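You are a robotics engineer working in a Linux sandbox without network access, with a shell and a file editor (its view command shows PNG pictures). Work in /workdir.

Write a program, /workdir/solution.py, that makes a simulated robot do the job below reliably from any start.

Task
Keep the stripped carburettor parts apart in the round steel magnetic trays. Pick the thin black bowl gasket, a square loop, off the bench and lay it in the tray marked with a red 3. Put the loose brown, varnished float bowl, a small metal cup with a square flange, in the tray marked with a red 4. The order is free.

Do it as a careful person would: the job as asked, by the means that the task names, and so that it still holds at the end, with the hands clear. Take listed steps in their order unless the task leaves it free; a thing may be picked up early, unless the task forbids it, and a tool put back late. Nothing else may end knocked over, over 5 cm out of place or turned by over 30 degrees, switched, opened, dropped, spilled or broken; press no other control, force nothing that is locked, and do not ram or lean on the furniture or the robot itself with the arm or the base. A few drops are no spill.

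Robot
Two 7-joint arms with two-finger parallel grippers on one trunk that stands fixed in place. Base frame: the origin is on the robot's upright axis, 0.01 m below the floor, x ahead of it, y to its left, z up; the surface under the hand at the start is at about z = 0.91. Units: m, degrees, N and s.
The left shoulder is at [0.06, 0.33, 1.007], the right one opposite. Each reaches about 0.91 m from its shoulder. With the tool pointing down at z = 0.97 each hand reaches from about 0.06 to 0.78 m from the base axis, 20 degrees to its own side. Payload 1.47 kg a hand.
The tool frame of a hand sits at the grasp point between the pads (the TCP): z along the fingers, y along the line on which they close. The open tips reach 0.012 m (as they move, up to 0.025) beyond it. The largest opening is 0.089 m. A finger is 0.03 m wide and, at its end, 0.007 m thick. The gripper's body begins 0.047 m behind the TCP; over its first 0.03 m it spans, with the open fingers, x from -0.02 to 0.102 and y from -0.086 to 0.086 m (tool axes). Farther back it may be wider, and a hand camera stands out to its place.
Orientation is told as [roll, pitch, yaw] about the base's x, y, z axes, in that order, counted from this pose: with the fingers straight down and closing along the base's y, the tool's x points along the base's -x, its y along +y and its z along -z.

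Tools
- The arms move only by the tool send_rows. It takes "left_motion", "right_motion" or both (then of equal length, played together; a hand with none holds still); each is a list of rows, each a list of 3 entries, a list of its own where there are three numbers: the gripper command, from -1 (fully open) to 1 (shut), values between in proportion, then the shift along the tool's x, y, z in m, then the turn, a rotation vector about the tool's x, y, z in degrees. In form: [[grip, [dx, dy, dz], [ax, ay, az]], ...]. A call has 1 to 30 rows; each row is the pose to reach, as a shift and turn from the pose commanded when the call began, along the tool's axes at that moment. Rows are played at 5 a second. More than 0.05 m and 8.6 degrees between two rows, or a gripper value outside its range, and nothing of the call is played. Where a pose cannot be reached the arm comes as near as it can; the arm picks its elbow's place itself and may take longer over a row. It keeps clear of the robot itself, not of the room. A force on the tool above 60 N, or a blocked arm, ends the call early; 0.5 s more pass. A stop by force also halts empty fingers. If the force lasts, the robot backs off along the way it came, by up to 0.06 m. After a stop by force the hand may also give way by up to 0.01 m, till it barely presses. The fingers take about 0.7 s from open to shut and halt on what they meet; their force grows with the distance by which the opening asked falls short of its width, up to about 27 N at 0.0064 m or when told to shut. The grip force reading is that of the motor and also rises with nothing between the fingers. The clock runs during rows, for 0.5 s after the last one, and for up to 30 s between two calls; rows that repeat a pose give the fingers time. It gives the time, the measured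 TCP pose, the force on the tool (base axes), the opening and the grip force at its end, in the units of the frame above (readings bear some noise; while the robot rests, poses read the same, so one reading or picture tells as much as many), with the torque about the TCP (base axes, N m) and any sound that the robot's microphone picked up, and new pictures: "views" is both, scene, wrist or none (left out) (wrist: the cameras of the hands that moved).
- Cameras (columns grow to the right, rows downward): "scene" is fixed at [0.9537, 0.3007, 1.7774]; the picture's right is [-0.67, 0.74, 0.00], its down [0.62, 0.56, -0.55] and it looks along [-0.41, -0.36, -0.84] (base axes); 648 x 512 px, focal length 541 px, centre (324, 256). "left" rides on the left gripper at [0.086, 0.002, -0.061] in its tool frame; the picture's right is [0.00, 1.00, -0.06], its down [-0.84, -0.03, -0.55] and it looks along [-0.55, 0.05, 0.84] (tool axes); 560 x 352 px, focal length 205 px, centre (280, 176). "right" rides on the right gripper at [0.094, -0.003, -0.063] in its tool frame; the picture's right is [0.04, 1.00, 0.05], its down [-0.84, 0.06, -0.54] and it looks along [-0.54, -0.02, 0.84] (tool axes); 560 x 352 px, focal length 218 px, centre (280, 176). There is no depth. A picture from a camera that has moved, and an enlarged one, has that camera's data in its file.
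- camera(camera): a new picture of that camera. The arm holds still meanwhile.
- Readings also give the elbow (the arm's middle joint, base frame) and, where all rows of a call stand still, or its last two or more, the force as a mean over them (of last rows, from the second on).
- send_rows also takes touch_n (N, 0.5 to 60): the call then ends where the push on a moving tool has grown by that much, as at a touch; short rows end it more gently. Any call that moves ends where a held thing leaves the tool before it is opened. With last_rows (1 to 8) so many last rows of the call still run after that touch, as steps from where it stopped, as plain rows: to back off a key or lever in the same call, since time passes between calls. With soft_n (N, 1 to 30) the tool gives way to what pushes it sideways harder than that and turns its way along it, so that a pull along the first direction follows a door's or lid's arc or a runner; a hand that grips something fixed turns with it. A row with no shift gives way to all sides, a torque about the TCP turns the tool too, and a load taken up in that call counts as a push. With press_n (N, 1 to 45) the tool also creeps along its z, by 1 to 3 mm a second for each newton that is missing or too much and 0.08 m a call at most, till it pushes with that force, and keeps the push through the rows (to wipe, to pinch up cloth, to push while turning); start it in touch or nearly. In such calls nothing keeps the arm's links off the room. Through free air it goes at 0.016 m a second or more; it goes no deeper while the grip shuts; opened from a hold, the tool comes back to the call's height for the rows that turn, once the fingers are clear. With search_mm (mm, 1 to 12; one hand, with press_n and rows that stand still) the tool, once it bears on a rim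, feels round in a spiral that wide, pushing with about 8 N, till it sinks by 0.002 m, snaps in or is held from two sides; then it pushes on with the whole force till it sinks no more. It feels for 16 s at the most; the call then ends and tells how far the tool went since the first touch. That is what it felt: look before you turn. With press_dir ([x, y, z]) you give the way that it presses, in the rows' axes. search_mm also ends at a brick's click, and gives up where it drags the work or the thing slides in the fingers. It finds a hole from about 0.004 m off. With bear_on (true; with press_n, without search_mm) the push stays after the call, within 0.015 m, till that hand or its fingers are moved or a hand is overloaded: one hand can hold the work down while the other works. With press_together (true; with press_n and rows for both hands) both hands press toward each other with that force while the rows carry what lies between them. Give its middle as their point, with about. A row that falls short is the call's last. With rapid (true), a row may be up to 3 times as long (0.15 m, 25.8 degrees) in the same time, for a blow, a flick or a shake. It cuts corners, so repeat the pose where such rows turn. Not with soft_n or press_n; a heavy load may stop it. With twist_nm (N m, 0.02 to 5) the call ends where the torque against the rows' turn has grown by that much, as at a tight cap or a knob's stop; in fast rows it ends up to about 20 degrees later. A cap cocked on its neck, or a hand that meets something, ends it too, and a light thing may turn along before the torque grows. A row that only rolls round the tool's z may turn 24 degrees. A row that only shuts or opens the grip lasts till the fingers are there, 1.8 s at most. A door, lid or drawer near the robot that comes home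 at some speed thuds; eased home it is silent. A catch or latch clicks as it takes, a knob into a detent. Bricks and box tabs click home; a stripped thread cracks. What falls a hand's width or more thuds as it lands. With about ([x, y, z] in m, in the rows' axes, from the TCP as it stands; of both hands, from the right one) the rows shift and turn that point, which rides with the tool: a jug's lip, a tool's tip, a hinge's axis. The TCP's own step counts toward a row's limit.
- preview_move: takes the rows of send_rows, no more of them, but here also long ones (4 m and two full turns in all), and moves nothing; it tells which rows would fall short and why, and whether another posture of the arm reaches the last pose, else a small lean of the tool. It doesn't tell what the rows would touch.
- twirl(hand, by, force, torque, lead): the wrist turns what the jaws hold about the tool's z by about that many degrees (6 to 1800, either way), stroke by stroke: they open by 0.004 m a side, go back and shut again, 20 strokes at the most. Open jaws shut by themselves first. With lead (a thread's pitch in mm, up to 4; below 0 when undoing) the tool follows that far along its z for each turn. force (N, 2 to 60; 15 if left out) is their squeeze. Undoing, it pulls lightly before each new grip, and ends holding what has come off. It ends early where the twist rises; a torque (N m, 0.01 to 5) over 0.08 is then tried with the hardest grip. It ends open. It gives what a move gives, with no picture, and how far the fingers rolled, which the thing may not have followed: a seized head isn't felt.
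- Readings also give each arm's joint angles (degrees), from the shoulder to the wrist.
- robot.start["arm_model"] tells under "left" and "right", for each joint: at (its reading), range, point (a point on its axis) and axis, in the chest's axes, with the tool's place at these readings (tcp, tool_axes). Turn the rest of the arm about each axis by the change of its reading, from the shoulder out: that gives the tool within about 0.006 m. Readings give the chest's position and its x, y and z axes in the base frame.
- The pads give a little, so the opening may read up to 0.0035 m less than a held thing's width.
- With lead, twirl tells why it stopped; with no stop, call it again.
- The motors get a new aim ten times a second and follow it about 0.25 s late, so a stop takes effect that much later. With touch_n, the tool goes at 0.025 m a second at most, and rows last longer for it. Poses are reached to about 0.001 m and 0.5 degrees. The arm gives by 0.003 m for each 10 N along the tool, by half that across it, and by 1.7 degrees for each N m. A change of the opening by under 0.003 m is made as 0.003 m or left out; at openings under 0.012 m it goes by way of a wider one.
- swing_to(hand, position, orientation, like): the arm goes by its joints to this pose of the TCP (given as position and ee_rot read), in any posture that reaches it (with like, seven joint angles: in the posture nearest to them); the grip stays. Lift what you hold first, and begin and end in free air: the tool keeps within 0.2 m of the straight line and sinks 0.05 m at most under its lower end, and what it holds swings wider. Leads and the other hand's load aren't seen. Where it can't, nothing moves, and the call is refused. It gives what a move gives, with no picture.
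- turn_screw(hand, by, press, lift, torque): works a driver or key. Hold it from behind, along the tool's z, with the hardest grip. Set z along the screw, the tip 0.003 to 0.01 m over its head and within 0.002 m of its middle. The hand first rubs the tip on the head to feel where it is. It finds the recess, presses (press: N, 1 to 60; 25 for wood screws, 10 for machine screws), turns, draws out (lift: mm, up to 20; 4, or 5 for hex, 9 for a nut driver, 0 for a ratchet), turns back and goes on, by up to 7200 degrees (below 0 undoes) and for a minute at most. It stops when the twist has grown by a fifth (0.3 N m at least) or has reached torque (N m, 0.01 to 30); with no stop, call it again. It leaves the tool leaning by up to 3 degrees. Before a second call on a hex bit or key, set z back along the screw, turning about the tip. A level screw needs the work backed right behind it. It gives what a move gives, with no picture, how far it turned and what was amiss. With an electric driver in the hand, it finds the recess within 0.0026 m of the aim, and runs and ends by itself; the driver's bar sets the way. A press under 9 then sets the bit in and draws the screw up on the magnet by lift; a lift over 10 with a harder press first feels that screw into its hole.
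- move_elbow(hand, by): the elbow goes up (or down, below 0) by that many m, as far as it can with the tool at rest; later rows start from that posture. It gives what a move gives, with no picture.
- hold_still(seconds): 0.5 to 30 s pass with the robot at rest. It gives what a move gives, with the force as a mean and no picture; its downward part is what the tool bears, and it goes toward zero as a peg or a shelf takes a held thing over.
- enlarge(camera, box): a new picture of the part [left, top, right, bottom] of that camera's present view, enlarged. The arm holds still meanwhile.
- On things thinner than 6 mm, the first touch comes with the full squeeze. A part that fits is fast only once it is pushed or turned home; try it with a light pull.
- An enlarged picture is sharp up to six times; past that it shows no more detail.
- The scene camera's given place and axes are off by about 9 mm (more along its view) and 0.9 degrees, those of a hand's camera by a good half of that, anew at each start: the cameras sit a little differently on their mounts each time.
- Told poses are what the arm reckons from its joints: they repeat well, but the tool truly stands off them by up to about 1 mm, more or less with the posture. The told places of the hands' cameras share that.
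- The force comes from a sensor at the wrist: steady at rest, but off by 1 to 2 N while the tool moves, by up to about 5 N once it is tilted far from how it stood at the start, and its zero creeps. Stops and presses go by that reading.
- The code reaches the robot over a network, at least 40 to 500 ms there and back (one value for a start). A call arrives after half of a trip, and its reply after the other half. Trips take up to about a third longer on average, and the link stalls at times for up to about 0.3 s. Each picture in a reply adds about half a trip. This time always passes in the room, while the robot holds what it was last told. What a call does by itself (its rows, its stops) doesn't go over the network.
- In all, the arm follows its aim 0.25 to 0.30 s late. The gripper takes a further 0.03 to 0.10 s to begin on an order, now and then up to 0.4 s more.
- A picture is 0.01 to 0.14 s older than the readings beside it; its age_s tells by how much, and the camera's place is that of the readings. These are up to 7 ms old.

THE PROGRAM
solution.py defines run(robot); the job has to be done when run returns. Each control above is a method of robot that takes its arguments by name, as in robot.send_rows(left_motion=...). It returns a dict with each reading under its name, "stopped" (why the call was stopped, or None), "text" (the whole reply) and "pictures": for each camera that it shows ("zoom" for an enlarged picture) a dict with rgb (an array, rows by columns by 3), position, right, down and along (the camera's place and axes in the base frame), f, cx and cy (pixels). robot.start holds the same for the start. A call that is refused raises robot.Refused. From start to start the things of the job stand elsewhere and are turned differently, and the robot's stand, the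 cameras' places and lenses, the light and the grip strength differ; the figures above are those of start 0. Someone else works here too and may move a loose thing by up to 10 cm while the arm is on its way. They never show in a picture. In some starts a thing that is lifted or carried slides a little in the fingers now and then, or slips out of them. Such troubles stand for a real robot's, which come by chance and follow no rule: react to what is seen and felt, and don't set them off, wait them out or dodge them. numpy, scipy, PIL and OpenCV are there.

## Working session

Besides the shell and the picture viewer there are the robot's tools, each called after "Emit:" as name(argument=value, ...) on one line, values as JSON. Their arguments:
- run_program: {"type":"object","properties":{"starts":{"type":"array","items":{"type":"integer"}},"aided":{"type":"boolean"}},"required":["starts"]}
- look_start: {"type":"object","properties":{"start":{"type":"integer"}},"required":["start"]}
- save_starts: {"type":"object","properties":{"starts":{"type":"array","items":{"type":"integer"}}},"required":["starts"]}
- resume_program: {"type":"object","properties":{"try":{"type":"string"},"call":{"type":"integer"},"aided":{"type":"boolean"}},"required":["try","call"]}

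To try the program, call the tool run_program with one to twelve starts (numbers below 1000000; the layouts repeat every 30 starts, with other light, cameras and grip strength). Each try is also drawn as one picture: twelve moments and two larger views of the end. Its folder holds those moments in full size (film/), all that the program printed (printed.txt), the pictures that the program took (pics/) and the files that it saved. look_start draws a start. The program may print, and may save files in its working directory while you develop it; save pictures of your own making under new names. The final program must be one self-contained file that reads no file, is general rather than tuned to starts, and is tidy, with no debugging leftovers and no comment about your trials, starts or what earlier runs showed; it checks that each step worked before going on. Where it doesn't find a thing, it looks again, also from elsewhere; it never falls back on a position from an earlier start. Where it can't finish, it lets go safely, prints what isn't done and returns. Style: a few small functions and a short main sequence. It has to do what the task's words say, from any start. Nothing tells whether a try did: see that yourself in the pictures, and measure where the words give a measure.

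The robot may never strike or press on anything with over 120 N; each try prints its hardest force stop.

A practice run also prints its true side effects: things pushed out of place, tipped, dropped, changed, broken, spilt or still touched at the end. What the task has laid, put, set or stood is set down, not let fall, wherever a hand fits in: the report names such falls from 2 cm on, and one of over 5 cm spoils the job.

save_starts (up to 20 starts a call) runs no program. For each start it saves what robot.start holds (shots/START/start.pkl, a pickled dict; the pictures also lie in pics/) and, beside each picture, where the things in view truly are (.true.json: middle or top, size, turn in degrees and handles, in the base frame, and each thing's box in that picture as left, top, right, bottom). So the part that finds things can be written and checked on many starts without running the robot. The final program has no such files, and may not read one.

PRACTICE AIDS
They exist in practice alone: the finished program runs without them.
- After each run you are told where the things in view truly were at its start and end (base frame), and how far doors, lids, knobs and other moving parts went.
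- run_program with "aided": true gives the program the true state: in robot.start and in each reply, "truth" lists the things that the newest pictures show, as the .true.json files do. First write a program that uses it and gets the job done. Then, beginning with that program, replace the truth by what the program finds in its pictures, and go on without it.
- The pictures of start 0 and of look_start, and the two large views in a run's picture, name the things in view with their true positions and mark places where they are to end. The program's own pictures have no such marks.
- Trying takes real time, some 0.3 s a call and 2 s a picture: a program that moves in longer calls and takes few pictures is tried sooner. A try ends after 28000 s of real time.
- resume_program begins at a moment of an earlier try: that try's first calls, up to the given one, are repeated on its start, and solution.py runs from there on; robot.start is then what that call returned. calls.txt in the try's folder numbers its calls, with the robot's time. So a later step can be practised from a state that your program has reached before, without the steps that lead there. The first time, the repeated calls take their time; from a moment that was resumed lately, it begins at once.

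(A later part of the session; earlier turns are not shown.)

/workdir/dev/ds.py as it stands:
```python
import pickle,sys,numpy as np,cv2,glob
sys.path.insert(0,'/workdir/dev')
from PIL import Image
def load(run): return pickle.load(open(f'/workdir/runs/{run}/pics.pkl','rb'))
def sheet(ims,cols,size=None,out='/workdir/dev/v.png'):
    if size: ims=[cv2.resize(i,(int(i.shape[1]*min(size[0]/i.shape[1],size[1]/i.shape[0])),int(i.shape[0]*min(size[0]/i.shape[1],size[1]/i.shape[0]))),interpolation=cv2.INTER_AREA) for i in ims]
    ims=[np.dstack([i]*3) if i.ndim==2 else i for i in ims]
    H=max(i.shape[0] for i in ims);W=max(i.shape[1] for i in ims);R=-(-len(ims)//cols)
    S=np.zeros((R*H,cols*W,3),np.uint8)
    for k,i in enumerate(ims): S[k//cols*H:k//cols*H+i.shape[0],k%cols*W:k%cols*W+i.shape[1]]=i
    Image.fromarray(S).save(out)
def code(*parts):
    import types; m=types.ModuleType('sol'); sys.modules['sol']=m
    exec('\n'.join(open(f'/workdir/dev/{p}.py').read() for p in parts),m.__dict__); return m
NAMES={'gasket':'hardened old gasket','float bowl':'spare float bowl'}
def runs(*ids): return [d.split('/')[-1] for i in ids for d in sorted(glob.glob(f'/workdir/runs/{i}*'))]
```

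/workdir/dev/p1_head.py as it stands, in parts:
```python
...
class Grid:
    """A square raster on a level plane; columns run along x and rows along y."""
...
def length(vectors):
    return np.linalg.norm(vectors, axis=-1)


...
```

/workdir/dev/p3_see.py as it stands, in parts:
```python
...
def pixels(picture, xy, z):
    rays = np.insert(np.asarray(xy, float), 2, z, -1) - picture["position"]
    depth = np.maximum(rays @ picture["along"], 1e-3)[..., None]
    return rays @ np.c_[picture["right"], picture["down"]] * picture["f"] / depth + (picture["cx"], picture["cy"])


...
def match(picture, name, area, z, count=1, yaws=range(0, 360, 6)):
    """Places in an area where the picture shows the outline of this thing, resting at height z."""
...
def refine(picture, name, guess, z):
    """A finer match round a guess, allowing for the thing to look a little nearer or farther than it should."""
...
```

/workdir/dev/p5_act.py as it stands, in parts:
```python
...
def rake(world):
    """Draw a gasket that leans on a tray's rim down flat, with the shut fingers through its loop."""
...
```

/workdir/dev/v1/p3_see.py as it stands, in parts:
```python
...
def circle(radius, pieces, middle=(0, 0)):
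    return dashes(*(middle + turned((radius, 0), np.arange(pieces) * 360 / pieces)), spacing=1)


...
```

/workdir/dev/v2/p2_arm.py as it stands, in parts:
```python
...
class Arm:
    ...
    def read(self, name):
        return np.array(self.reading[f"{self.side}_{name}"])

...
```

Emit:
run_program(starts=[331,334,337,341,346,359], aided=true)

```text
start 331: the program ran to its end; ended at 769 s after 388 calls; force stops 0; side effects: old gasket was dropped, not set down; hardened old gasket was let fall 7 cm into its place; picture: runs/022_start331/film.png
truly, at the start (base frame, m): hardened old gasket middle [0.407, 0.066, 0.906], turned -98.0 degrees; magnetic tray 3 top [0.887, 0.102, 0.917], turned -103.0 degrees; spare float bowl middle [0.351, -0.089, 0.935], turned -23.0 degrees; magnetic tray 4 top [0.792, -0.087, 0.917], turned 31.0 degrees; choke lever middle [0.6, 0.169, 0.979], turned to -0.0 degrees (shut 0.0, open 72.0); throttle lever middle [0.649, 0.167, 1.007], turned to -0.0 degrees (shut 0.0, open 55.0); float bowl middle [0.572, 0.192, 0.923], turned -78.0 degrees; steel washer middle [0.536, -0.191, 0.906], turned -40.0 degrees; float bowl middle [0.587, 0.118, 0.923], turned -78.0 degrees; carburettor bank middle [0.63, 0.166, 0.96], turned -78.0 degrees; float bowl middle [0.556, 0.265, 0.923], turned -78.0 degrees; top cover middle [0.665, 0.212, 1.009], turned -78.0 degrees; float bowl middle [0.603, 0.044, 0.923], turned -78.0 degrees; top cover middle [0.681, 0.138, 1.009], turned -78.0 degrees; top cover middle [0.65, 0.285, 1.009], turned -78.0 degrees; top cover middle [0.697, 0.064, 1.009], turned -78.0 degrees
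truly, at the end (base frame, m): hardened old gasket middle [0.789, -0.025, 0.935], turned -97.0 degrees; magnetic tray 3 top [0.886, 0.114, 0.917], turned -106.0 degrees; spare float bowl middle [0.351, -0.089, 0.935], turned -23.0 degrees; magnetic tray 4 top [0.777, -0.099, 0.917], turned 35.0 degrees; top cover middle [0.65, 0.285, 1.009], turned -78.0 degrees; float bowl middle [0.556, 0.265, 0.923], turned -78.0 degrees; choke lever middle [0.6, 0.169, 0.979], turned to -0.0 degrees (shut 0.0, open 72.0); top cover middle [0.665, 0.212, 1.009], turned -78.0 degrees; float bowl middle [0.572, 0.192, 0.923], turned -78.0 degrees; throttle lever middle [0.649, 0.167, 1.007], turned to -0.0 degrees (shut 0.0, open 55.0); steel washer middle [0.536, -0.191, 0.906], turned -40.0 degrees; steel washer middle [0.604, -0.264, 0.906], turned -126.0 degrees; carburettor bank middle [0.63, 0.166, 0.96], turned -78.0 degrees; top cover middle [0.681, 0.138, 1.009], turned -78.0 degrees; jet spanner middle [0.688, -0.342, 0.907], turned -41.0 degrees; steel washer middle [0.643, -0.219, 0.906], turned -65.0 degrees
truly, parts that move: choke lever turns from 0 (shut) to 72 (open) degrees: -0 at the start, -0 to -0 on the way, -0 at the end; throttle lever turns from 0 (shut) to 55 (open) degrees: -0 at the start, -0 to -0 on the way, -0 at the end; third drain screw turns from 0 (shut) to 360 (open) degrees: 0 at the start, 0 to 0 on the way, 0 at the end; first drain screw turns from 0 (shut) to 360 (open) degrees: 0 at the start, 0 to 0 on the way, 0 at the end; caliper slider slides from 0 (shut) to 150 (open) mm: 60 at the start, 60 to 60 on the way, 60 at the end

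start 334: the program ran to its end; ended at 1679 s after 718 calls; force stops 0; side effects: none; picture: runs/022_start334/film.png
truly, at the start (base frame, m): hardened old gasket middle [0.257, 0.194, 0.908], turned -27.0 degrees; magnetic tray 3 top [0.867, 0.145, 0.919], turned 105.0 degrees; spare float bowl middle [0.402, -0.126, 0.936], turned 168.0 degrees; magnetic tray 4 top [0.683, -0.007, 0.919], turned 59.0 degrees; choke lever middle [0.565, 0.263, 0.981], turned to -0.0 degrees (shut 0.0, open 72.0); float bowl middle [0.55, 0.212, 0.925], turned -80.0 degrees; float bowl middle [0.538, 0.286, 0.925], turned -80.0 degrees; throttle lever middle [0.614, 0.258, 1.009], turned to -0.0 degrees (shut 0.0, open 55.0); steel washer middle [0.555, -0.094, 0.908], turned -43.0 degrees; carburettor bank middle [0.595, 0.258, 0.962], turned -80.0 degrees; float bowl middle [0.563, 0.138, 0.925], turned -80.0 degrees; first drain screw middle [0.521, 0.336, 0.915], turned to 0.0 degrees (shut 0.0, open 360.0); float bowl middle [0.525, 0.36, 0.925], turned -80.0 degrees; steel washer middle [0.586, -0.139, 0.908], turned -43.0 degrees; top cover middle [0.645, 0.228, 1.011], turned -80.0 degrees; top cover middle [0.632, 0.302, 1.011], turned -80.0 degrees
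truly, at the end (base frame, m): hardened old gasket middle [0.865, 0.149, 0.92], turned 158.0 degrees; magnetic tray 3 top [0.866, 0.145, 0.919], turned 97.0 degrees; spare float bowl middle [0.402, -0.126, 0.936], turned 168.0 degrees; magnetic tray 4 top [0.688, -0.004, 0.919], turned 59.0 degrees; top cover middle [0.619, 0.376, 1.011], turned -80.0 degrees; choke lever middle [0.565, 0.263, 0.981], turned to -0.0 degrees (shut 0.0, open 72.0); top cover middle [0.632, 0.302, 1.011], turned -80.0 degrees; throttle lever middle [0.614, 0.258, 1.009], turned to -0.0 degrees (shut 0.0, open 55.0); float bowl middle [0.525, 0.36, 0.925], turned -80.0 degrees; float bowl middle [0.538, 0.286, 0.925], turned -80.0 degrees; carburettor bank middle [0.595, 0.258, 0.962], turned -80.0 degrees; top cover middle [0.645, 0.228, 1.011], turned -80.0 degrees; caliper slider middle [0.515, -0.493, 0.914], slid to 0.06 (shut 0.0, open 0.15); digital caliper middle [0.536, -0.496, 0.912], turned -70.0 degrees; float bowl middle [0.55, 0.212, 0.925], turned -80.0 degrees; jet spanner middle [0.583, -0.229, 0.909], turned -61.0 degrees
truly, parts that move: choke lever turns from 0 (shut) to 72 (open) degrees: -0 at the start, -0 to -0 on the way, -0 at the end; throttle lever turns from 0 (shut) to 55 (open) degrees: -0 at the start, -0 to -0 on the way, -0 at the end; first drain screw turns from 0 (shut) to 360 (open) degrees: 0 at the start, 0 to 0 on the way, 0 at the end; caliper slider slides from 0 (shut) to 150 (open) mm: 60 at the start, 60 to 60 on the way, 60 at the end; third drain screw turns from 0 (shut) to 360 (open) degrees: 0 at the start, 0 to 0 on the way, 0 at the end; fourth drain screw turns from 0 (shut) to 360 (open) degrees: 0 at the start, 0 to 0 on the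 way, 0 at the end

start 337: the program ran to its end; ended at 1284 s after 644 calls; force stops 0; side effects: none; picture: runs/022_start337/film.png
truly, at the start (base frame, m): hardened old gasket middle [0.322, 0.135, 0.9], turned 15.0 degrees; magnetic tray 3 top [0.847, 0.583, 0.91], turned 35.0 degrees; spare float bowl middle [0.514, 0.088, 0.928], turned -17.0 degrees; magnetic tray 4 top [0.817, 0.363, 0.91], turned 118.0 degrees; top cover middle [0.417, 0.488, 1.003], turned -31.0 degrees; top cover middle [0.481, 0.449, 1.003], turned -31.0 degrees; throttle lever middle [0.503, 0.407, 1.001], turned to -0.0 degrees (shut 0.0, open 55.0); choke lever middle [0.468, 0.372, 0.973], turned to -0.0 degrees (shut 0.0, open 72.0); carburettor bank middle [0.491, 0.392, 0.954], turned -31.0 degrees; top cover middle [0.546, 0.41, 1.003], turned -31.0 degrees; float bowl middle [0.368, 0.406, 0.916], turned -31.0 degrees; float bowl middle [0.432, 0.367, 0.916], turned -31.0 degrees; float bowl middle [0.497, 0.328, 0.916], turned -31.0 degrees; top cover middle [0.61, 0.372, 1.003], turned -31.0 degrees; float bowl middle [0.561, 0.29, 0.916], turned -31.0 degrees; steel washer middle [0.685, 0.087, 0.9], turned 0.0 degrees
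truly, at the end (base frame, m): hardened old gasket middle [0.84, 0.559, 0.912], turned 113.0 degrees; magnetic tray 3 top [0.844, 0.56, 0.91], turned 32.0 degrees; spare float bowl middle [0.514, 0.088, 0.928], turned -17.0 degrees; magnetic tray 4 top [0.817, 0.363, 0.91], turned 118.0 degrees; throttle lever middle [0.503, 0.407, 1.001], turned to -0.0 degrees (shut 0.0, open 55.0); top cover middle [0.481, 0.449, 1.003], turned -31.0 degrees; choke lever middle [0.468, 0.372, 0.973], turned to -0.0 degrees (shut 0.0, open 72.0); top cover middle [0.417, 0.488, 1.003], turned -31.0 degrees; top cover middle [0.546, 0.41, 1.003], turned -31.0 degrees; carburettor bank middle [0.491, 0.392, 0.954], turned -31.0 degrees; top cover middle [0.61, 0.372, 1.003], turned -31.0 degrees; float bowl middle [0.432, 0.367, 0.916], turned -31.0 degrees; float bowl middle [0.368, 0.406, 0.916], turned -31.0 degrees; float bowl middle [0.497, 0.328, 0.916], turned -31.0 degrees; float bowl middle [0.561, 0.29, 0.916], turned -31.0 degrees; magnetic tray middle [0.597, 0.651, 0.915], turned -39.0 degrees
truly, parts that move: throttle lever turns from 0 (shut) to 55 (open) degrees: -0 at the start, -0 to -0 on the way, -0 at the end; choke lever turns from 0 (shut) to 72 (open) degrees: -0 at the start, -0 to -0 on the way, -0 at the end; second drain screw turns from 0 (shut) to 360 (open) degrees: 0 at the start, 0 to 0 on the way, 0 at the end; first drain screw turns from 0 (shut) to 360 (open) degrees: 0 at the start, 0 to 0 on the way, 0 at the end; forcing bolt turns from 0 (shut) to 360 (open) degrees: -0 at the start, -0 to -0 on the way, -0 at the end; fourth drain screw turns from 0 (shut) to 360 (open) degrees: 0 at the start, 0 to 0 on the way, 0 at the end

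start 341: the program ran to its end; ended at 815 s after 406 calls; force stops 0; side effects: hardened old gasket was let fall 4 cm into its place; picture: runs/022_start341/film.png
truly, at the start (base frame, m): hardened old gasket middle [0.297, 0.046, 0.906], turned 115.0 degrees; magnetic tray 3 top [0.864, -0.058, 0.917], turned -94.0 degrees; spare float bowl middle [0.329, -0.126, 0.934], turned 146.0 degrees; magnetic tray 4 top [0.667, -0.217, 0.917], turned 163.0 degrees; choke lever middle [0.566, 0.053, 0.979], turned to -0.0 degrees (shut 0.0, open 72.0); throttle lever middle [0.615, 0.044, 1.007], turned to -0.0 degrees (shut 0.0, open 55.0); steel washer middle [0.499, -0.284, 0.906], turned -123.0 degrees; top cover middle [0.637, 0.086, 1.009], turned -86.0 degrees; float bowl middle [0.542, 0.078, 0.923], turned -86.0 degrees; carburettor bank middle [0.596, 0.045, 0.96], turned -86.0 degrees; top cover middle [0.631, 0.161, 1.009], turned -86.0 degrees; float bowl middle [0.536, 0.153, 0.923], turned -86.0 degrees; float bowl middle [0.553, -0.072, 0.923], turned -86.0 degrees; top cover middle [0.643, 0.011, 1.009], turned -86.0 degrees; float bowl middle [0.547, 0.003, 0.923], turned -86.0 degrees; steel washer middle [0.438, -0.389, 0.906], turned -82.0 degrees
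truly, at the end (base frame, m): hardened old gasket middle [0.743, -0.146, 0.927], turned 109.0 degrees; magnetic tray 3 top [0.863, -0.067, 0.917], turned -93.0 degrees; spare float bowl middle [0.329, -0.126, 0.934], turned 146.0 degrees; magnetic tray 4 top [0.666, -0.217, 0.917], turned 163.0 degrees; steel washer middle [0.438, -0.389, 0.906], turned -82.0 degrees; steel washer middle [0.499, -0.284, 0.906], turned -123.0 degrees; steel washer middle [0.543, -0.378, 0.906], turned -42.0 degrees; jet spanner middle [0.517, -0.464, 0.907], turned 10.0 degrees; top cover middle [0.631, 0.161, 1.009], turned -86.0 degrees; float bowl middle [0.536, 0.153, 0.923], turned -86.0 degrees; top cover middle [0.637, 0.086, 1.009], turned -86.0 degrees; magnetic tray middle [0.666, -0.217, 0.925], turned 163.0 degrees; cross-head screwdriver middle [0.753, -0.376, 0.918], turned -180.0 degrees; brass brush middle [0.632, -0.534, 0.917], turned 18.0 degrees; choke lever middle [0.566, 0.053, 0.979], turned to -0.0 degrees (shut 0.0, open 72.0); float bowl middle [0.542, 0.078, 0.923], turned -86.0 degrees
truly, parts that move: choke lever turns from 0 (shut) to 72 (open) degrees: -0 at the start, -0 to -0 on the way, -0 at the end; throttle lever turns from 0 (shut) to 55 (open) degrees: -0 at the start, -0 to -0 on the way, -0 at the end; second drain screw turns from 0 (shut) to 360 (open) degrees: 0 at the start, 0 to 0 on the way, 0 at the end; third drain screw turns from 0 (shut) to 360 (open) degrees: 0 at the start, 0 to 0 on the way, 0 at the end; fourth drain screw turns from 0 (shut) to 360 (open) degrees: 0 at the start, 0 to 0 on the way, 0 at the end; first drain screw turns from 0 (shut) to 360 (open) degrees: 0 at the start, 0 to 0 on the way, 0 at the end

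start 346: the program ran to its end; ended at 1081 s after 522 calls; force stops 0; side effects: none; picture: runs/022_start346/film.png
truly, at the start (base frame, m): hardened old gasket middle [0.298, 0.312, 0.896], turned 173.0 degrees; magnetic tray 3 top [0.745, 0.187, 0.907], turned 108.0 degrees; spare float bowl middle [0.257, 0.068, 0.924], turned 32.0 degrees; magnetic tray 4 top [0.746, 0.018, 0.907], turned 6.0 degrees; choke lever middle [0.515, 0.271, 0.969], turned to -0.0 degrees (shut 0.0, open 72.0); steel washer middle [0.501, -0.09, 0.896], turned -101.0 degrees; throttle lever middle [0.564, 0.267, 0.997], turned to -0.0 degrees (shut 0.0, open 55.0); steel washer middle [0.512, -0.147, 0.896], turned -70.0 degrees; float bowl middle [0.488, 0.294, 0.913], turned -80.0 degrees; carburettor bank middle [0.545, 0.266, 0.95], turned -80.0 degrees; top cover middle [0.582, 0.311, 0.999], turned -80.0 degrees; float bowl middle [0.501, 0.22, 0.913], turned -80.0 degrees; float bowl middle [0.474, 0.368, 0.913], turned -80.0 degrees; top cover middle [0.595, 0.237, 0.999], turned -80.0 degrees; top cover middle [0.568, 0.385, 0.999], turned -80.0 degrees; float bowl middle [0.514, 0.146, 0.913], turned -80.0 degrees
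truly, at the end (base frame, m): hardened old gasket middle [0.741, 0.186, 0.908], turned 79.0 degrees; magnetic tray 3 top [0.741, 0.186, 0.907], turned 108.0 degrees; spare float bowl middle [0.257, 0.068, 0.924], turned 32.0 degrees; magnetic tray 4 top [0.754, 0.015, 0.907], turned 9.0 degrees; top cover middle [0.568, 0.385, 0.999], turned -80.0 degrees; top cover middle [0.582, 0.311, 0.999], turned -80.0 degrees; choke lever middle [0.515, 0.271, 0.969], turned to -0.0 degrees (shut 0.0, open 72.0); throttle lever middle [0.564, 0.267, 0.997], turned to -0.0 degrees (shut 0.0, open 55.0); float bowl middle [0.474, 0.368, 0.913], turned -80.0 degrees; carburettor bank middle [0.545, 0.266, 0.95], turned -80.0 degrees; top cover middle [0.595, 0.237, 0.999], turned -80.0 degrees; float bowl middle [0.488, 0.294, 0.913], turned -80.0 degrees; float bowl middle [0.501, 0.22, 0.913], turned -80.0 degrees; jet spanner middle [0.523, -0.273, 0.897], turned 7.0 degrees; caliper slider middle [0.477, -0.494, 0.902], slid to 0.06 (shut 0.0, open 0.15); digital caliper middle [0.498, -0.495, 0.9], turned -61.0 degrees
truly, parts that move: choke lever turns from 0 (shut) to 72 (open) degrees: -0 at the start, -0 to -0 on the way, -0 at the end; throttle lever turns from 0 (shut) to 55 (open) degrees: -0 at the start, -0 to -0 on the way, -0 at the end; caliper slider slides from 0 (shut) to 150 (open) mm: 60 at the start, 60 to 60 on the way, 60 at the end; first drain screw turns from 0 (shut) to 360 (open) degrees: 0 at the start, 0 to 0 on the way, 0 at the end; second drain screw turns from 0 (shut) to 360 (open) degrees: 0 at the start, 0 to 0 on the way, 0 at the end; third drain screw turns from 0 (shut) to 360 (open) degrees: 0 at the start, 0 to 0 on the way, 0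 at the end

start 359: the program ran to its end; ended at 1134 s after 513 calls; force stops 0; side effects: none; picture: runs/022_start359/film.png
truly, at the start (base frame, m): hardened old gasket middle [0.349, -0.028, 0.895], turned -180.0 degrees; magnetic tray 3 top [0.841, 0.111, 0.906], turned -97.0 degrees; spare float bowl middle [0.402, -0.133, 0.923], turned -123.0 degrees; magnetic tray 4 top [0.604, -0.054, 0.906], turned 111.0 degrees; choke lever middle [0.566, 0.228, 0.968], turned to -0.0 degrees (shut 0.0, open 72.0); throttle lever middle [0.615, 0.219, 0.996], turned to -0.0 degrees (shut 0.0, open 55.0); top cover middle [0.648, 0.111, 0.998], turned -86.0 degrees; top cover middle [0.642, 0.186, 0.998], turned -86.0 degrees; float bowl middle [0.553, 0.104, 0.912], turned -86.0 degrees; float bowl middle [0.547, 0.179, 0.912], turned -86.0 degrees; steel washer middle [0.471, -0.169, 0.895], turned -113.0 degrees; carburettor bank middle [0.595, 0.22, 0.949], turned -86.0 degrees; top cover middle [0.637, 0.261, 0.998], turned -86.0 degrees; float bowl middle [0.541, 0.254, 0.912], turned -86.0 degrees; steel washer middle [0.532, -0.182, 0.895], turned -51.0 degrees; steel washer middle [0.534, -0.162, 0.895], turned -86.0 degrees
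truly, at the end (base frame, m): hardened old gasket middle [0.843, 0.113, 0.907], turned -123.0 degrees; magnetic tray 3 top [0.844, 0.114, 0.906], turned -95.0 degrees; spare float bowl middle [0.402, -0.133, 0.923], turned -123.0 degrees; magnetic tray 4 top [0.604, -0.054, 0.906], turned 111.0 degrees; top cover middle [0.631, 0.336, 0.998], turned -86.0 degrees; choke lever middle [0.566, 0.228, 0.968], turned to -0.0 degrees (shut 0.0, open 72.0); float bowl middle [0.536, 0.329, 0.912], turned -86.0 degrees; top cover middle [0.637, 0.261, 0.998], turned -86.0 degrees; throttle lever middle [0.615, 0.219, 0.996], turned to -0.0 degrees (shut 0.0, open 55.0); float bowl middle [0.541, 0.254, 0.912], turned -86.0 degrees; carburettor bank middle [0.595, 0.22, 0.949], turned -86.0 degrees; caliper slider middle [0.434, -0.512, 0.901], slid to 0.06 (shut 0.0, open 0.15); digital caliper middle [0.449, -0.526, 0.899], turned -104.0 degrees; jet spanner middle [0.544, -0.261, 0.896], turned -34.0 degrees; top cover middle [0.642, 0.186, 0.998], turned -86.0 degrees; brass brush middle [0.589, -0.402, 0.906], turned -13.0 degrees
truly, parts that move: choke lever turns from 0 (shut) to 72 (open) degrees: -0 at the start, -0 to -0 on the way, -0 at the end; throttle lever turns from 0 (shut) to 55 (open) degrees: -0 at the start, -0 to -0 on the way, -0 at the end; caliper slider slides from 0 (shut) to 150 (open) mm: 60 at the start, 60 to 60 on the way, 60 at the end; fourth drain screw turns from 0 (shut) to 360 (open) degrees: 0 at the start, 0 to 0 on the way, 0 at the end; third drain screw turns from 0 (shut) to 360 (open) degrees: 0 at the start, 0 to 0 on the way, 0 at the end
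```

```bash
cd /workdir/dev; cat > injsum.sh <<'E'
for d in /workdir/runs/$1_*; do echo; echo "== ${d##*/}"; grep -E 'LANDED|RESULT|^gasket:|^SURVEY|NONE|rake/set_op|Trace' $d/log.txt | grep -v injected | sed -E 's/ float.*//; s/.*rake.set_op.*/R/; s/SURVEY gasket?:/S/; s/gasket: /!/; s/ cpu.*//; s/d3,d4 //; s/PLAN gasket.*NONE/noplan/' | cut -c1-70 | tr '\n' '|' | sed -E 's/LANDED/\nL/g; s/R\|R/RAKE/g'; done
E
bash injsum.sh 022
```

```text
== 022_start331
S0.59,3mm,-1d|S0.73,7mm,-59d,LEANS|
L [0.208, 0.041] z 0.03 tilt 32 moved [0, 0, 0, 0]|RAKE|S0.73,4mm,0d|!the fingers came down on something|S0.75,3mm,0d|!the fingers came down on something|S0.70,3mm,1d|!the fingers came down on something|S0.71,7mm,1d|!it slipped out of the fingers|S0.70,3mm,-1d|S0.68,7mm,-1d|RESULT [0.005, 0.234] z 0.013 tilt 0 moved [3, 19, 0, 0]|S0.61,6mm,-83d,LEANS|
L [0.169, 0.075] z 0.03 tilt 56 moved [12, 19, 0, 0]|!it leans on a tray where no hand can get at it|S0.59,8mm,-83d,LEANS|!it leans on a tray where no hand can get at it|S0.63,10mm,-83d,LEANS|!it leans on a tray where no hand can get at it|S0.56,10mm,-83d,LEANS|!it leans on a tray where no hand can get at it|S0.55,7mm,-83d,LEANS|!it leans on a tray where no hand can get at it|S0.60,9mm,-83d,LEANS|!it leans on a tray where no hand can get at it|S0.55,7mm,-83d,LEANS|RESULT [0.169, 0.075] z 0.03 tilt 56 moved [12, 19, 0, 0]|
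== 022_start334
S0.63,8mm,0d|S0.65,4mm,1d|
L [0.112, 0.16] z 0.001 tilt 0 moved [0, 0, 0, 0]|!stopped in row 5 (left hand): the held thing left the tool; the comma|S0.62,13mm,-57d,LEANS|RAKE|S0.66,2mm,0d|!the fingers came down on something|S0.63,11mm,0d|!the fingers did not close on it properly|S0.55,6mm,-89d|!the fingers did not close on it properly|S0.61,2mm,0d|!the fingers came down on something|S0.66,12mm,2d|RESULT [0.015, 0.221] z 0.016 tilt 175 moved [3, 0, 0, 0]|S0.60,19mm,-23d,LEANS|
L [0.173, 0.07] z 0.036 tilt 128 moved [2, 0, 0, 0]|RAKE|S0.66,8mm,-1d|!it slipped out of the fingers|S0.65,6mm,-1d|S0.66,8mm,1d|RESULT [0.004, 0.239] z 0.013 tilt 0 moved [2, 4, 0, 0]|S0.64,10mm,-22d,LEANS|
L [0.27, 0.067] z 0.036 tilt 51 moved [2, 4, 0, 0]|RAKE|S0.65,17mm,-1d|!stopped in row 8 (left hand): the held thing left the tool; the comma|S0.61,3mm,16d,LEANS|RAKE|S0.63,18mm,-1d|S0.67,10mm,-1d|RESULT [0.006, 0.233] z 0.014 tilt 179 moved [2, 4, 0, 0]|S0.68,1mm,9d,LEANS|
L [0.29, 0.075] z 0.03 tilt 123 moved [1, 4, 0, 0]|RAKE|S0.63,17mm,-1d|S0.67,2mm,-2d|RESULT [0.004, 0.235] z 0.013 tilt 179 moved [1, 4, 0, 0]|S0.65,4mm,13d,LEANS|
L [0.279, 0.056] z 0.037 tilt 141 moved [1, 4, 0, 0]|RAKE|S0.58,10mm,-1d|S0.65,7mm,1d|RESULT [0.004, 0.234] z 0.013 tilt 180 moved [1, 6, 0, 0]|
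== 022_start337
S0.66,9mm,0d|S0.68,3mm,-23d,LEANS|
L [0.235, 0.106] z 0.024 tilt 34 moved [0, 0, 0, 0]|RAKE|S0.59,2mm,1d|!stopped in row 7 (left hand): the held thing left the tool; the comma|S0.51,7mm,0d|S0.52,9mm,-1d|RESULT [0.003, 0.219] z 0.014 tilt 0 moved [1, 0, 0, 0]|!the fingers did not close on it properly|S0.45,7mm,0d|
L [0.003, 0.215] z 0.014 tilt 0 moved [5, 0, 0, 0]|S0.47,9mm,0d|RESULT [0.001, 0.212] z 0.014 tilt 0 moved [9, 0, 0, 0]|!the fingers did not close on it properly|S0.45,8mm,1d|
L [0.001, 0.209] z 0.014 tilt 0 moved [12, 0, 0, 0]|!it slipped out of the fingers|S0.50,8mm,1d|!the fingers did not close on it properly|S0.50,4mm,0d|S0.53,8mm,0d|RESULT [0.003, 0.205] z 0.014 tilt 0 moved [15, 0, 0, 0]|S0.42,737mm,38d!!|
L [0.083, 0.133] z 0.026 tilt 32 moved [16, 0, 0, 0]|!the gasket is not where it was|S0.41,737mm,41d!!|!the gasket is not where it was|S0.47,3mm,77d,LEANS|RAKE|S0.47,8mm,-85d,LEANS|RAKE|S0.62,12mm,0d|S0.48,5mm,-1d|RESULT [0.003, 0.203] z 0.014 tilt 0 moved [17, 0, 0, 0]|!the fingers did not close on it properly|S0.45,4mm,-1d|
L [0.002, 0.203] z 0.014 tilt 0 moved [18, 0, 0, 0]|!the fingers did not close on it properly|S0.48,7mm,0d|!the fingers did not close on it properly|S0.49,5mm,1d|S0.54,6mm,1d|RESULT [0.004, 0.197] z 0.014 tilt 0 moved [23, 0, 0, 0]|
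== 022_start341
S0.67,5mm,-1d|S0.62,11mm,68d,LEANS|
L [0.244, 0.108] z 0.023 tilt 35 moved [0, 0, 0, 0]|RAKE|S0.42,3mm,0d|noplan|noplan|S0.62,9mm,1d|S0.60,12mm,1d|RESULT [0.005, 0.258] z 0.013 tilt 1 moved [1, 0, 0, 0]|S0.65,6mm,57d,LEANS|
L [0.232, 0.106] z 0.022 tilt 30 moved [1, 0, 0, 0]|RAKE|S0.52,6mm,2d|S0.64,11mm,-1d|RESULT [0.001, 0.25] z 0.013 tilt 0 moved [7, 1, 0, 0]|S0.71,15mm,71d,LEANS|
L [0.144, 0.105] z 0.022 tilt 40 moved [9, 1, 0, 0]|!the tray is not where it was|S0.68,8mm,71d,LEANS|!the tray is not where it was|S0.64,21mm,71d,LEANS|!the tray is not where it was|S0.67,20mm,71d,LEANS|!the tray is not where it was|S0.69,20mm,71d,LEANS|!the tray is not where it was|S0.69,15mm,71d,LEANS|!the tray is not where it was|S0.64,5mm,71d,LEANS|RESULT [0.144, 0.105] z 0.022 tilt 40 moved [9, 1, 0, 0]|
== 022_start346
S0.67,7mm,1d|S0.68,16mm,-55d,LEANS|
L [0.14, 0.073] z 0.028 tilt 61 moved [0, 0, 0, 0]|RAKE|S0.51,10mm,-1d|!the fingers came down on something|S0.67,0mm,-1d|!the fingers came down on something|S0.70,9mm,-1d|S0.67,4mm,1d|RESULT [0.002, 0.17] z 0.013 tilt 180 moved [0, 9, 0, 0]|!the fingers did not close on it properly|S0.67,10mm,-1d|
L [0.003, 0.17] z 0.013 tilt 180 moved [1, 9, 0, 0]|S0.65,2mm,1d|RESULT [0.0, 0.173] z 0.013 tilt 180 moved [1, 9, 0, 0]|S0.59,9mm,53d,LEANS|
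L [0.168, 0.097] z 0.025 tilt 148 moved [3, 9, 0, 0]|RAKE|S0.64,10mm,0d|S0.67,2mm,0d|RESULT [0.0, 0.171] z 0.013 tilt 180 moved [3, 9, 0, 0]|S0.62,9mm,75d,LEANS|
L [0.046, 0.128] z 0.028 tilt 159 moved [3, 9, 0, 0]|RAKE|S0.65,11mm,-71d,LEANS|RAKE|S0.65,9mm,1d|S0.66,2mm,-1d|RESULT [0.0, 0.171] z 0.013 tilt 180 moved [4, 9, 0, 0]|!the fingers did not close on it properly|S0.67,1mm,-1d|
L [0.001, 0.171] z 0.013 tilt 180 moved [4, 9, 0, 0]|S0.67,1mm,-1d|RESULT [0.0, 0.171] z 0.013 tilt 180 moved [4, 9, 0, 0]|
== 022_start359
S0.59,11mm,0d|S0.61,4mm,20d,LEANS|
L [0.357, 0.068] z 0.036 tilt 51 moved [0, 0, 0, 0]|RAKE|S0.59,11mm,1d|S0.59,9mm,-2d|RESULT [0.005, 0.292] z 0.013 tilt 1 moved [1, 0, 0, 0]|S0.54,19mm,-60d,LEANS|
L [0.071, 0.228] z 0.03 tilt 57 moved [1, 0, 0, 0]|RAKE|S0.56,2mm,-1d|S0.68,16mm,-1d|RESULT [0.004, 0.291] z 0.013 tilt 0 moved [1, 0, 0, 0]|!the fingers did not close on it properly|S0.49,17mm,-89d|
L [0.015, 0.295] z 0.016 tilt 5 moved [2, 0, 0, 0]|S0.68,19mm,1d|RESULT [0.004, 0.297] z 0.013 tilt 0 moved [4, 0, 0, 0]|S0.64,9mm,-63d,LEANS|
L [0.335, 0.076] z 0.027 tilt 56 moved [4, 0, 0, 0]|RAKE|S0.59,9mm,-1d|S0.57,11mm,-1d|RESULT [0.003, 0.293] z 0.013 tilt 0 moved [4, 0, 0, 0]|S0.65,13mm,-64d,LEANS|
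L [0.102, 0.199] z 0.018 tilt 30 moved [4, 0, 0, 0]|RAKE|S0.54,9mm,0d|!the tray is not where it was|S0.57,12mm,-1d|S0.68,15mm,0d|RESULT [0.001, 0.292] z 0.013 tilt 0 moved [4, 0, 0, 0]|
```

```bash
cd /workdir/dev; cat > t30.py <<'E'
from ds import *
S=code('p1_head','p2_arm','p3_see')
O=[]
for r in runs('019','020','021','022'):
    for p in load(r):
        if p['tag']=='look tray' and 'look' in p['who']:
            pos=np.array(p['state'][p['cam']+'_position']); t=min((p['T'][f'magnetic tray {n}']['top'] for n in(3,4)),key=lambda t:S.length(pos[:2]-t[:2]))
            z=t[2]-.012; s=S.refine(p['pic'],S.TRAY,S.match(p['pic'],S.TRAY,S.Grid(np.array(t[:2]),.115,.002),z)[0],z)
            O.append((round(float(s.score),2),round(1000*S.length(s.xy-t[:2])),r,p['n'],'rake' in p['who'],p['pic']['rgb']))
O.sort(key=lambda o:o[0])
for o in O[:14]: print(o[:5])
print(len(O),'max err',sorted(o[1] for o in O)[-8:])
sheet([o[5] for o in [O[0],*O[6:11]]],3,(460,300))
E
python t30.py; grep -n -B7 -m2 'came down' ../runs/022_start331/log.txt | sed -E 's/ \[[-0-9., ]*\] elb [0-9.]*//; s/, /,/g' | cut -c1-150; grep -n -B9 -m2 'did not close' ../runs/022_start337/log.txt | sed -E 's/ \[[-0-9., ]*\] elb [0-9.]*//; s/, /,/g' | cut -c1-150
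```

```text
(0.41, 4, '022_start341', 293, True)
(0.42, 5, '022_start341', 389, True)
(0.43, 8, '022_start341', 311, True)
(0.44, 9, '022_start341', 331, True)
(0.44, 8, '022_start341', 351, True)
(0.44, 8, '022_start341', 369, True)
(0.52, 3, '022_start359', 453, False)
(0.55, 11, '019_start311', 116, False)
(0.55, 8, '020_start309', 103, False)
(0.6, 5, '022_start346', 211, False)
(0.61, 3, '020_start320', 68, False)
(0.62, 3, '020_start324', 31, False)
(0.62, 5, '022_start346', 309, False)
(0.64, 4, '020_start324', 62, False)
88 max err [9, 9, 9, 10, 10, 11, 11, 11]
81-  #82 166.6 transfer/line_up l 17 [0.7503,-0.1043,1.0183] [0.1,35.9,143.6] [0.1,0.3,-0.1] 0.0888  
82-LOOK gaske:0.72,8mm,0d
83-  #84 168.3 transfer/pick_up/set_opening l 1 [0.7502,-0.1042,1.0182] [0.1,35.9,143.6] [0.3,0.3,0.0] 0.0316  
84-  #85 169.3 transfer/pick_up l 1 [0.7476,-0.1056,1.0003] [0.1,35.9,144.1] [0.2,0.0,0.0] 0.0316  
85-  #86 172.1 transfer/pick_up/touch_down l 2 [0.7491,-0.1047,0.9587] [0.3,36.2,144.2] [0.3,0.3,1.1] 0.0316 TOUCH 
86-      T gasket [0.786,-0.087,0.919] -127.0 1
87-      T tray 4 [0.792,-0.09,0.917] 31.0 None
88:gasket: the fingers came down on something
--
111-  #113 224.2 transfer/line_up l 1 [0.7415,-0.1108,1.0211] [0.3,35.8,144.1] [0.4,0.3,-0.1] 0.0888  
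112-LOOK gaske:0.75,8mm,0d
113-  #115 226.1 transfer/pick_up/set_opening l 1 [0.7415,-0.1108,1.0216] [0.3,35.8,144.1] [0.3,0.3,0.0] 0.0316  
114-  #116 227.0 transfer/pick_up l 1 [0.7412,-0.1119,1.0004] [-0.2,36.1,143.7] [-0.2,0.2,0.1] 0.0316  
115-  #117 229.8 transfer/pick_up/touch_down l 2 [0.7409,-0.1116,0.9589] [-0.1,36.1,144.3] [0.0,0.4,1.1] 0.0316 TOUCH 
116-      T gasket [0.779,-0.093,0.918] -125.0 0
117-      T tray 4 [0.783,-0.096,0.917] 33.0 None
118:gasket: the fingers came down on something
162-      T tray 3 [0.847,0.58,0.911] 34.0 None
163-  #158 323.0 transfer/pick_up/touch_down l 11 [0.8411,0.5402,0.9474] [0.4,29.9,-176.8] [-0.9,0.5,1.9] 0.0317 TOUCH 
164-      T gasket [0.845,0.577,0.912] 93.0 0
165-      T tray 3 [0.847,0.579,0.91] 35.0 None
166-  #159 324.4 transfer/pick_up/touch_down l 10 [0.8404,0.5411,0.9463] [-0.1,30.0,-177.1] [-0.4,0.5,0.5] 0.0317 TOUCH 
167-      T tray 3 [0.847,0.578,0.91] 35.0 None
168-  #160 325.3 transfer/pick_up l 1 [0.8415,0.5415,0.9462] [-0.2,30.1,-177.2] [-0.4,0.1,0.4] 0.0317  
169-      T gasket [0.845,0.576,0.912] 93.0 0
170-  #161 326.6 transfer/pick_up/set_opening l 1 [0.8415,0.5416,0.9462] [-0.2,30.1,-177.2] [-0.3,0.1,0.4] 0.0  
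171:gasket: the fingers did not close on it properly
--
238-      T tray 3 [0.847,0.573,0.911] 32.0 None
239-  #224 447.5 transfer/pick_up/touch_down l 11 [0.8384,0.5344,0.9457] [0.0,29.9,-179.8] [-0.2,1.0,1.7] 0.0317 TOUCH 
240-      T gasket [0.845,0.571,0.912] 90.0 0
241-      T tray 3 [0.847,0.571,0.91] 32.0 None
242-  #225 449.0 transfer/pick_up/touch_down l 10 [0.8383,0.5351,0.9454] [0.0,29.9,-179.8] [0.0,0.9,1.4] 0.0317 TOUCH 
243-      T gasket [0.845,0.57,0.912] 89.0 0
244-      T tray 3 [0.846,0.571,0.91] 32.0 None
245-  #226 450.0 transfer/pick_up l 1 [0.8382,0.5351,0.9451] [0.0,30.0,-179.8] [-0.3,0.6,3.0] 0.0317  
246-  #227 452.1 transfer/pick_up/set_opening l 1 [0.8384,0.5345,0.9422] [0.0,30.0,-179.8] [-0.2,0.1,0.5] 0.0  
247:gasket: the fingers did not close on it properly
```

View /workdir/dev/v.png

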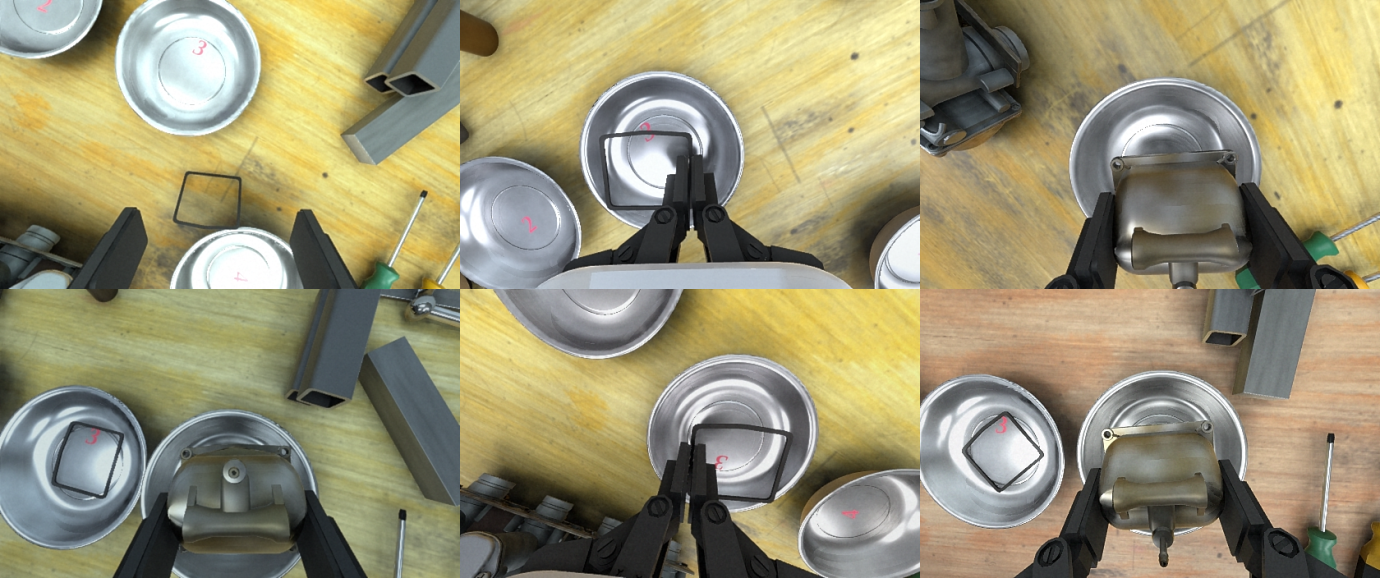

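```bash
cd /workdir/dev && cat > t31.py <<'E'
import re,glob,sys,numpy as np
from ds import *
S=code('p1_head','p2_arm'); from scipy.spatial.transform import Rotation
for r in runs(*sys.argv[1:]):
    T={}; L=open(f'/workdir/runs/{r}/log.txt').read().split('\n'); cur=None
    for l in L:
        m=re.match(r'\s+T (.{6}) (\[.*\]) (\S+) (\S+)',l)
        if m: T[m[1]]=(np.array(eval(m[2])),float(m[3]))
        if l.startswith('LOOK gask'): cur=dict(T=dict(T),look=l[11:])
        if cur and 'pick_up' in l:
            a=re.findall(r'\[[^\]]*\]',l); cur['p']=np.array(eval(a[0])); cur['R']=Rotation.from_euler('xyz',eval(a[1]),degrees=True).as_matrix()@S.TOOL_DOWN; cur['lean']=eval(a[1])[1]; w=float(l.split('] ')[3].split()[0]); cur.setdefault('w',w); cur['w2']=w
        if cur and 'p' in cur and (l.startswith('gasket:') or 'carry' in l):
            p,R,t=cur['p'],cur['R'],cur['T']; tr=min((t['tray 3'][0],t['tray 4'][0]),key=lambda q:S.length(q[:2]-p[:2])); g=t['gasket'][0]
            P=p+np.array([(x,y*(cur['w']/2+k),z) for z,k in((.0256,.007),(-.005,.011)) for x in(-.015,.015) for y in(-1,1)])@R.T
            rr=S.length(P[:,:2]-tr[:2]).reshape(4,2); ins=S.length(g[:2]-tr[:2])<.07
            if S.length(g[:2]-tr[:2])<.16 or 'carry' not in l: print(r[-3:],'in ' if ins else 'out','d%3.0f'%(1000*S.length(g[:2]-tr[:2])),'lean',round(cur['lean']),'w',round(1000*cur['w']),'r',(1000*(rr.max(1) if ins else rr.min(1))).round().astype(int),'side %3.0f'%(1000*abs((g-p)@R[:,1])),'tipz %3.0f'%(1000*(P[0,2]-tr[2]+(0 if ins else .012))),cur['look'],'OK' if 'carry' in l else l[20:34]+str(cur['w2']))
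            cur=None
E
python t31.py 020 021 022
```

```text
313 out d114 lean 42 w 26 r [129 127 130 125] side  33 tipz  -0 0.67,5mm,1d OK
331 in  d 42 lean 25 w 32 r [40 40 49 41] side  27 tipz  -1 0.47,2mm,1d OK
331 in  d  4 lean 36 w 32 r [48 47 59 50] side  25 tipz  -1 0.62,9mm,-2d OK
334 out d157 lean 33 w 32 r [128 153 111 137] side  28 tipz  -0 0.73,4mm,0d OK
334 in  d  5 lean 30 w 32 r [47 43 58 47] side  25 tipz  -1 0.69,10mm,-2d OK
341 out d113 lean 33 w 32 r [121 125 117 118] side  33 tipz  -0 0.69,2mm,0d OK
341 in  d  3 lean 36 w 32 r [53 49 66 55] side  29 tipz   1 0.70,7mm,0d OK
331 in  d  9 lean 36 w 32 r [67 63 79 69] side  40 tipz  12 0.72,8mm,0d came down on s0.0316
331 in  d  6 lean 36 w 32 r [68 63 79 70] side  40 tipz  12 0.75,8mm,0d came down on s0.0316
331 in  d  4 lean 36 w 32 r [70 70 79 73] side  45 tipz  25 0.69,8mm,-2d came down on s0.0324
331 in  d  4 lean 33 w 32 r [55 55 65 58] side  31 tipz   1 0.69,8mm,1d OK
331 in  d  4 lean 40 w 32 r [53 51 65 56] side  24 tipz  -0 0.66,9mm,-1d OK
331 in  d  5 lean 38 w 32 r [49 51 58 52] side  26 tipz  -1 0.63,8mm,-1d OK
334 in  d 11 lean 33 w 32 r [63 62 73 66] side  28 tipz   8 0.76,5mm,0d came down on s0.0316
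334 in  d  9 lean 33 w 32 r [44 40 56 45] side  26 tipz   1 0.73,8mm,0d did not close 0.0
334 in  d 17 lean 33 w 32 r [39 39 50 40] side  30 tipz   1 0.59,0mm,1d did not close 0.0
334 in  d 16 lean 30 w 32 r [66 64 75 68] side  25 tipz  12 0.73,5mm,0d came down on s0.0316
334 in  d 15 lean 36 w 32 r [43 38 56 44] side  30 tipz  -1 0.67,0mm,-1d OK
334 out d137 lean 36 w 32 r [117 141 100 124] side  26 tipz  -0 0.78,3mm,-1d OK
334 in  d  3 lean 33 w 32 r [48 47 59 50] side  24 tipz  -1 0.64,5mm,-1d OK
334 in  d  4 lean 30 w 32 r [51 46 63 52] side  24 tipz  -1 0.71,5mm,1d OK
334 out d131 lean 25 w 32 r [149 122 162 135] side  26 tipz  -0 0.76,3mm,-1d OK
334 in  d  4 lean 30 w 32 r [43 42 53 44] side  21 tipz  -0 0.69,9mm,-1d OK
334 in  d  6 lean 30 w 32 r [51 42 63 49] side  22 tipz  -1 0.71,9mm,-1d OK
334 in  d  4 lean 30 w 32 r [47 40 60 47] side  20 tipz  -1 0.71,10mm,1d OK
334 in  d 14 lean 30 w 32 r [57 50 69 57] side  21 tipz   2 0.70,8mm,-1d OK
337 out d115 lean 33 w 32 r [122  97 139 114] side  28 tipz   1 0.73,9mm,1d OK
337 in  d  3 lean 30 w 32 r [63 65 71 67] side  38 tipz   7 0.65,10mm,-1d did not close 0.0
337 in  d  3 lean 33 w 32 r [65 66 73 68] side  39 tipz   3 0.64,8mm,0d OK
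337 in  d  1 lean 30 w 32 r [63 65 71 66] side  38 tipz   3 0.64,8mm,0d did not close 0.0
337 in  d  1 lean 30 w 32 r [56 58 64 60] side  32 tipz   2 0.63,7mm,1d OK
337 in  d  4 lean 33 w 32 r [64 67 71 68] side  38 tipz   4 0.68,9mm,1d did not close 0.0
337 in  d  3 lean 36 w 32 r [56 58 64 59] side  35 tipz   2 0.64,7mm,0d OK
337 in  d  3 lean 33 w 32 r [56 58 65 60] side  31 tipz   2 0.64,7mm,0d OK
337 out d152 lean 30 w 32 r [104  89 112  94] side  38 tipz   0 0.67,9mm,0d OK
337 in  d  3 lean 30 w 32 r [58 60 66 61] side  32 tipz   2 0.63,7mm,-1d did not close 0.0
337 in  d  2 lean 33 w 32 r [59 61 67 62] side  36 tipz   3 0.62,8mm,-1d did not close 0.0
337 in  d  3 lean 30 w 32 r [67 68 74 70] side  45 tipz   5 0.66,9mm,0d did not close 0.0
337 in  d  4 lean 30 w 32 r [57 60 64 60] side  31 tipz   2 0.64,10mm,1d OK
341 out d108 lean 15 w 32 r [ 86 115  78 107] side  26 tipz  -0 0.56,11mm,0d OK
341 in  d  5 lean 33 w 32 r [53 53 64 56] side  30 tipz  -0 0.69,7mm,1d OK
341 out d121 lean 30 w 32 r [121 135 111 123] side  39 tipz  -0 0.70,11mm,-1d OK
341 in  d  1 lean 30 w 32 r [62 58 73 63] side  34 tipz   3 0.68,9mm,-1d OK
346 out d118 lean 30 w 32 r [77 65 83 68] side  28 tipz  34 0.74,4mm,-1d came down on s0.0315
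346 out d122 lean 25 w 32 r [80 69 86 70] side  29 tipz  32 0.74,4mm,-1d came down on s0.0315
346 out d126 lean 40 w 32 r [133 126 138 128] side  24 tipz   1 0.77,4mm,-1d OK
346 in  d  2 lean 15 w 32 r [52 54 58 56] side  30 tipz   2 0.72,5mm,-2d did not close 0.0
346 in  d  3 lean 15 w 32 r [56 57 62 59] side  32 tipz   2 0.75,5mm,-1d OK
346 in  d  0 lean 15 w 32 r [53 55 59 57] side  29 tipz   1 0.74,6mm,1d OK
346 out d115 lean 15 w 32 r [128 104 133 108] side  32 tipz   1 0.73,6mm,0d OK
346 in  d  0 lean 25 w 32 r [54 55 61 57] side  30 tipz   1 0.77,6mm,0d OK
346 in  d  9 lean 15 w 32 r [51 50 58 53] side  31 tipz   0 0.70,5mm,-2d OK
346 in  d  0 lean 15 w 32 r [56 60 62 61] side  33 tipz   2 0.70,6mm,-1d did not close 0.0
346 in  d  1 lean 15 w 32 r [56 59 61 61] side  32 tipz   2 0.74,5mm,-1d OK
359 out d128 lean 30 w 32 r [123 149 109 134] side  36 tipz   0 0.70,12mm,1d OK
359 in  d  5 lean 30 w 32 r [49 49 58 51] side  29 tipz  -1 0.69,5mm,1d OK
359 in  d  4 lean 33 w 32 r [64 66 71 67] side  40 tipz   1 0.73,9mm,-1d did not close 0.0
359 in  d 15 lean 30 w 32 r [56 63 61 62] side  41 tipz   1 0.61,9mm,-2d OK
359 in  d  4 lean 30 w 32 r [50 52 59 54] side  31 tipz  -1 0.67,6mm,1d OK
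359 in  d  3 lean 30 w 32 r [55 59 62 59] side  31 tipz  -0 0.72,8mm,-1d OK
359 out d114 lean 25 w 32 r [123 119 122 116] side  30 tipz  -1 0.66,6mm,0d OK
359 in  d  7 lean 30 w 32 r [50 51 59 53] side  31 tipz  -1 0.65,7mm,2d OK
```

```bash
cd /workdir/dev; cat > t32.py <<'E'
from ds import *
from scipy.spatial.transform import Rotation
S=code('p1_head','p2_arm','p3_see')
ims=[]
for r in runs('022')[:4]:
    P=load(r)
    for side in('left','right'):
        ps=[p for p in P if p['tag']=='survey1' and not p['zoom'] and p['cam']==side]
        im=np.max([p['pic']['rgb'] for p in ps],0); p=ps[-1]; st=p['state']
        R=Rotation.from_euler('xyz',st[side+'_ee_rot'],degrees=True).as_matrix()@S.TOOL_DOWN
        im=cv2.resize(im,None,fx=2,fy=2,interpolation=cv2.INTER_CUBIC)
        for x in(-.015,.015):
            for y in(-.0444,.0444):
                q=st[side+'_position']+R@(x,y,.0125); u=S.pixels(p['pic'],q[:2],q[2]); cv2.circle(im,tuple((2*u).astype(int).tolist()),3,(255,0,0) if x>0 else (0,0,255),-1)
        ims.append(im[380:704,230:890])
sheet(ims,2)
E
python t32.py
```

```text
(no output)
```

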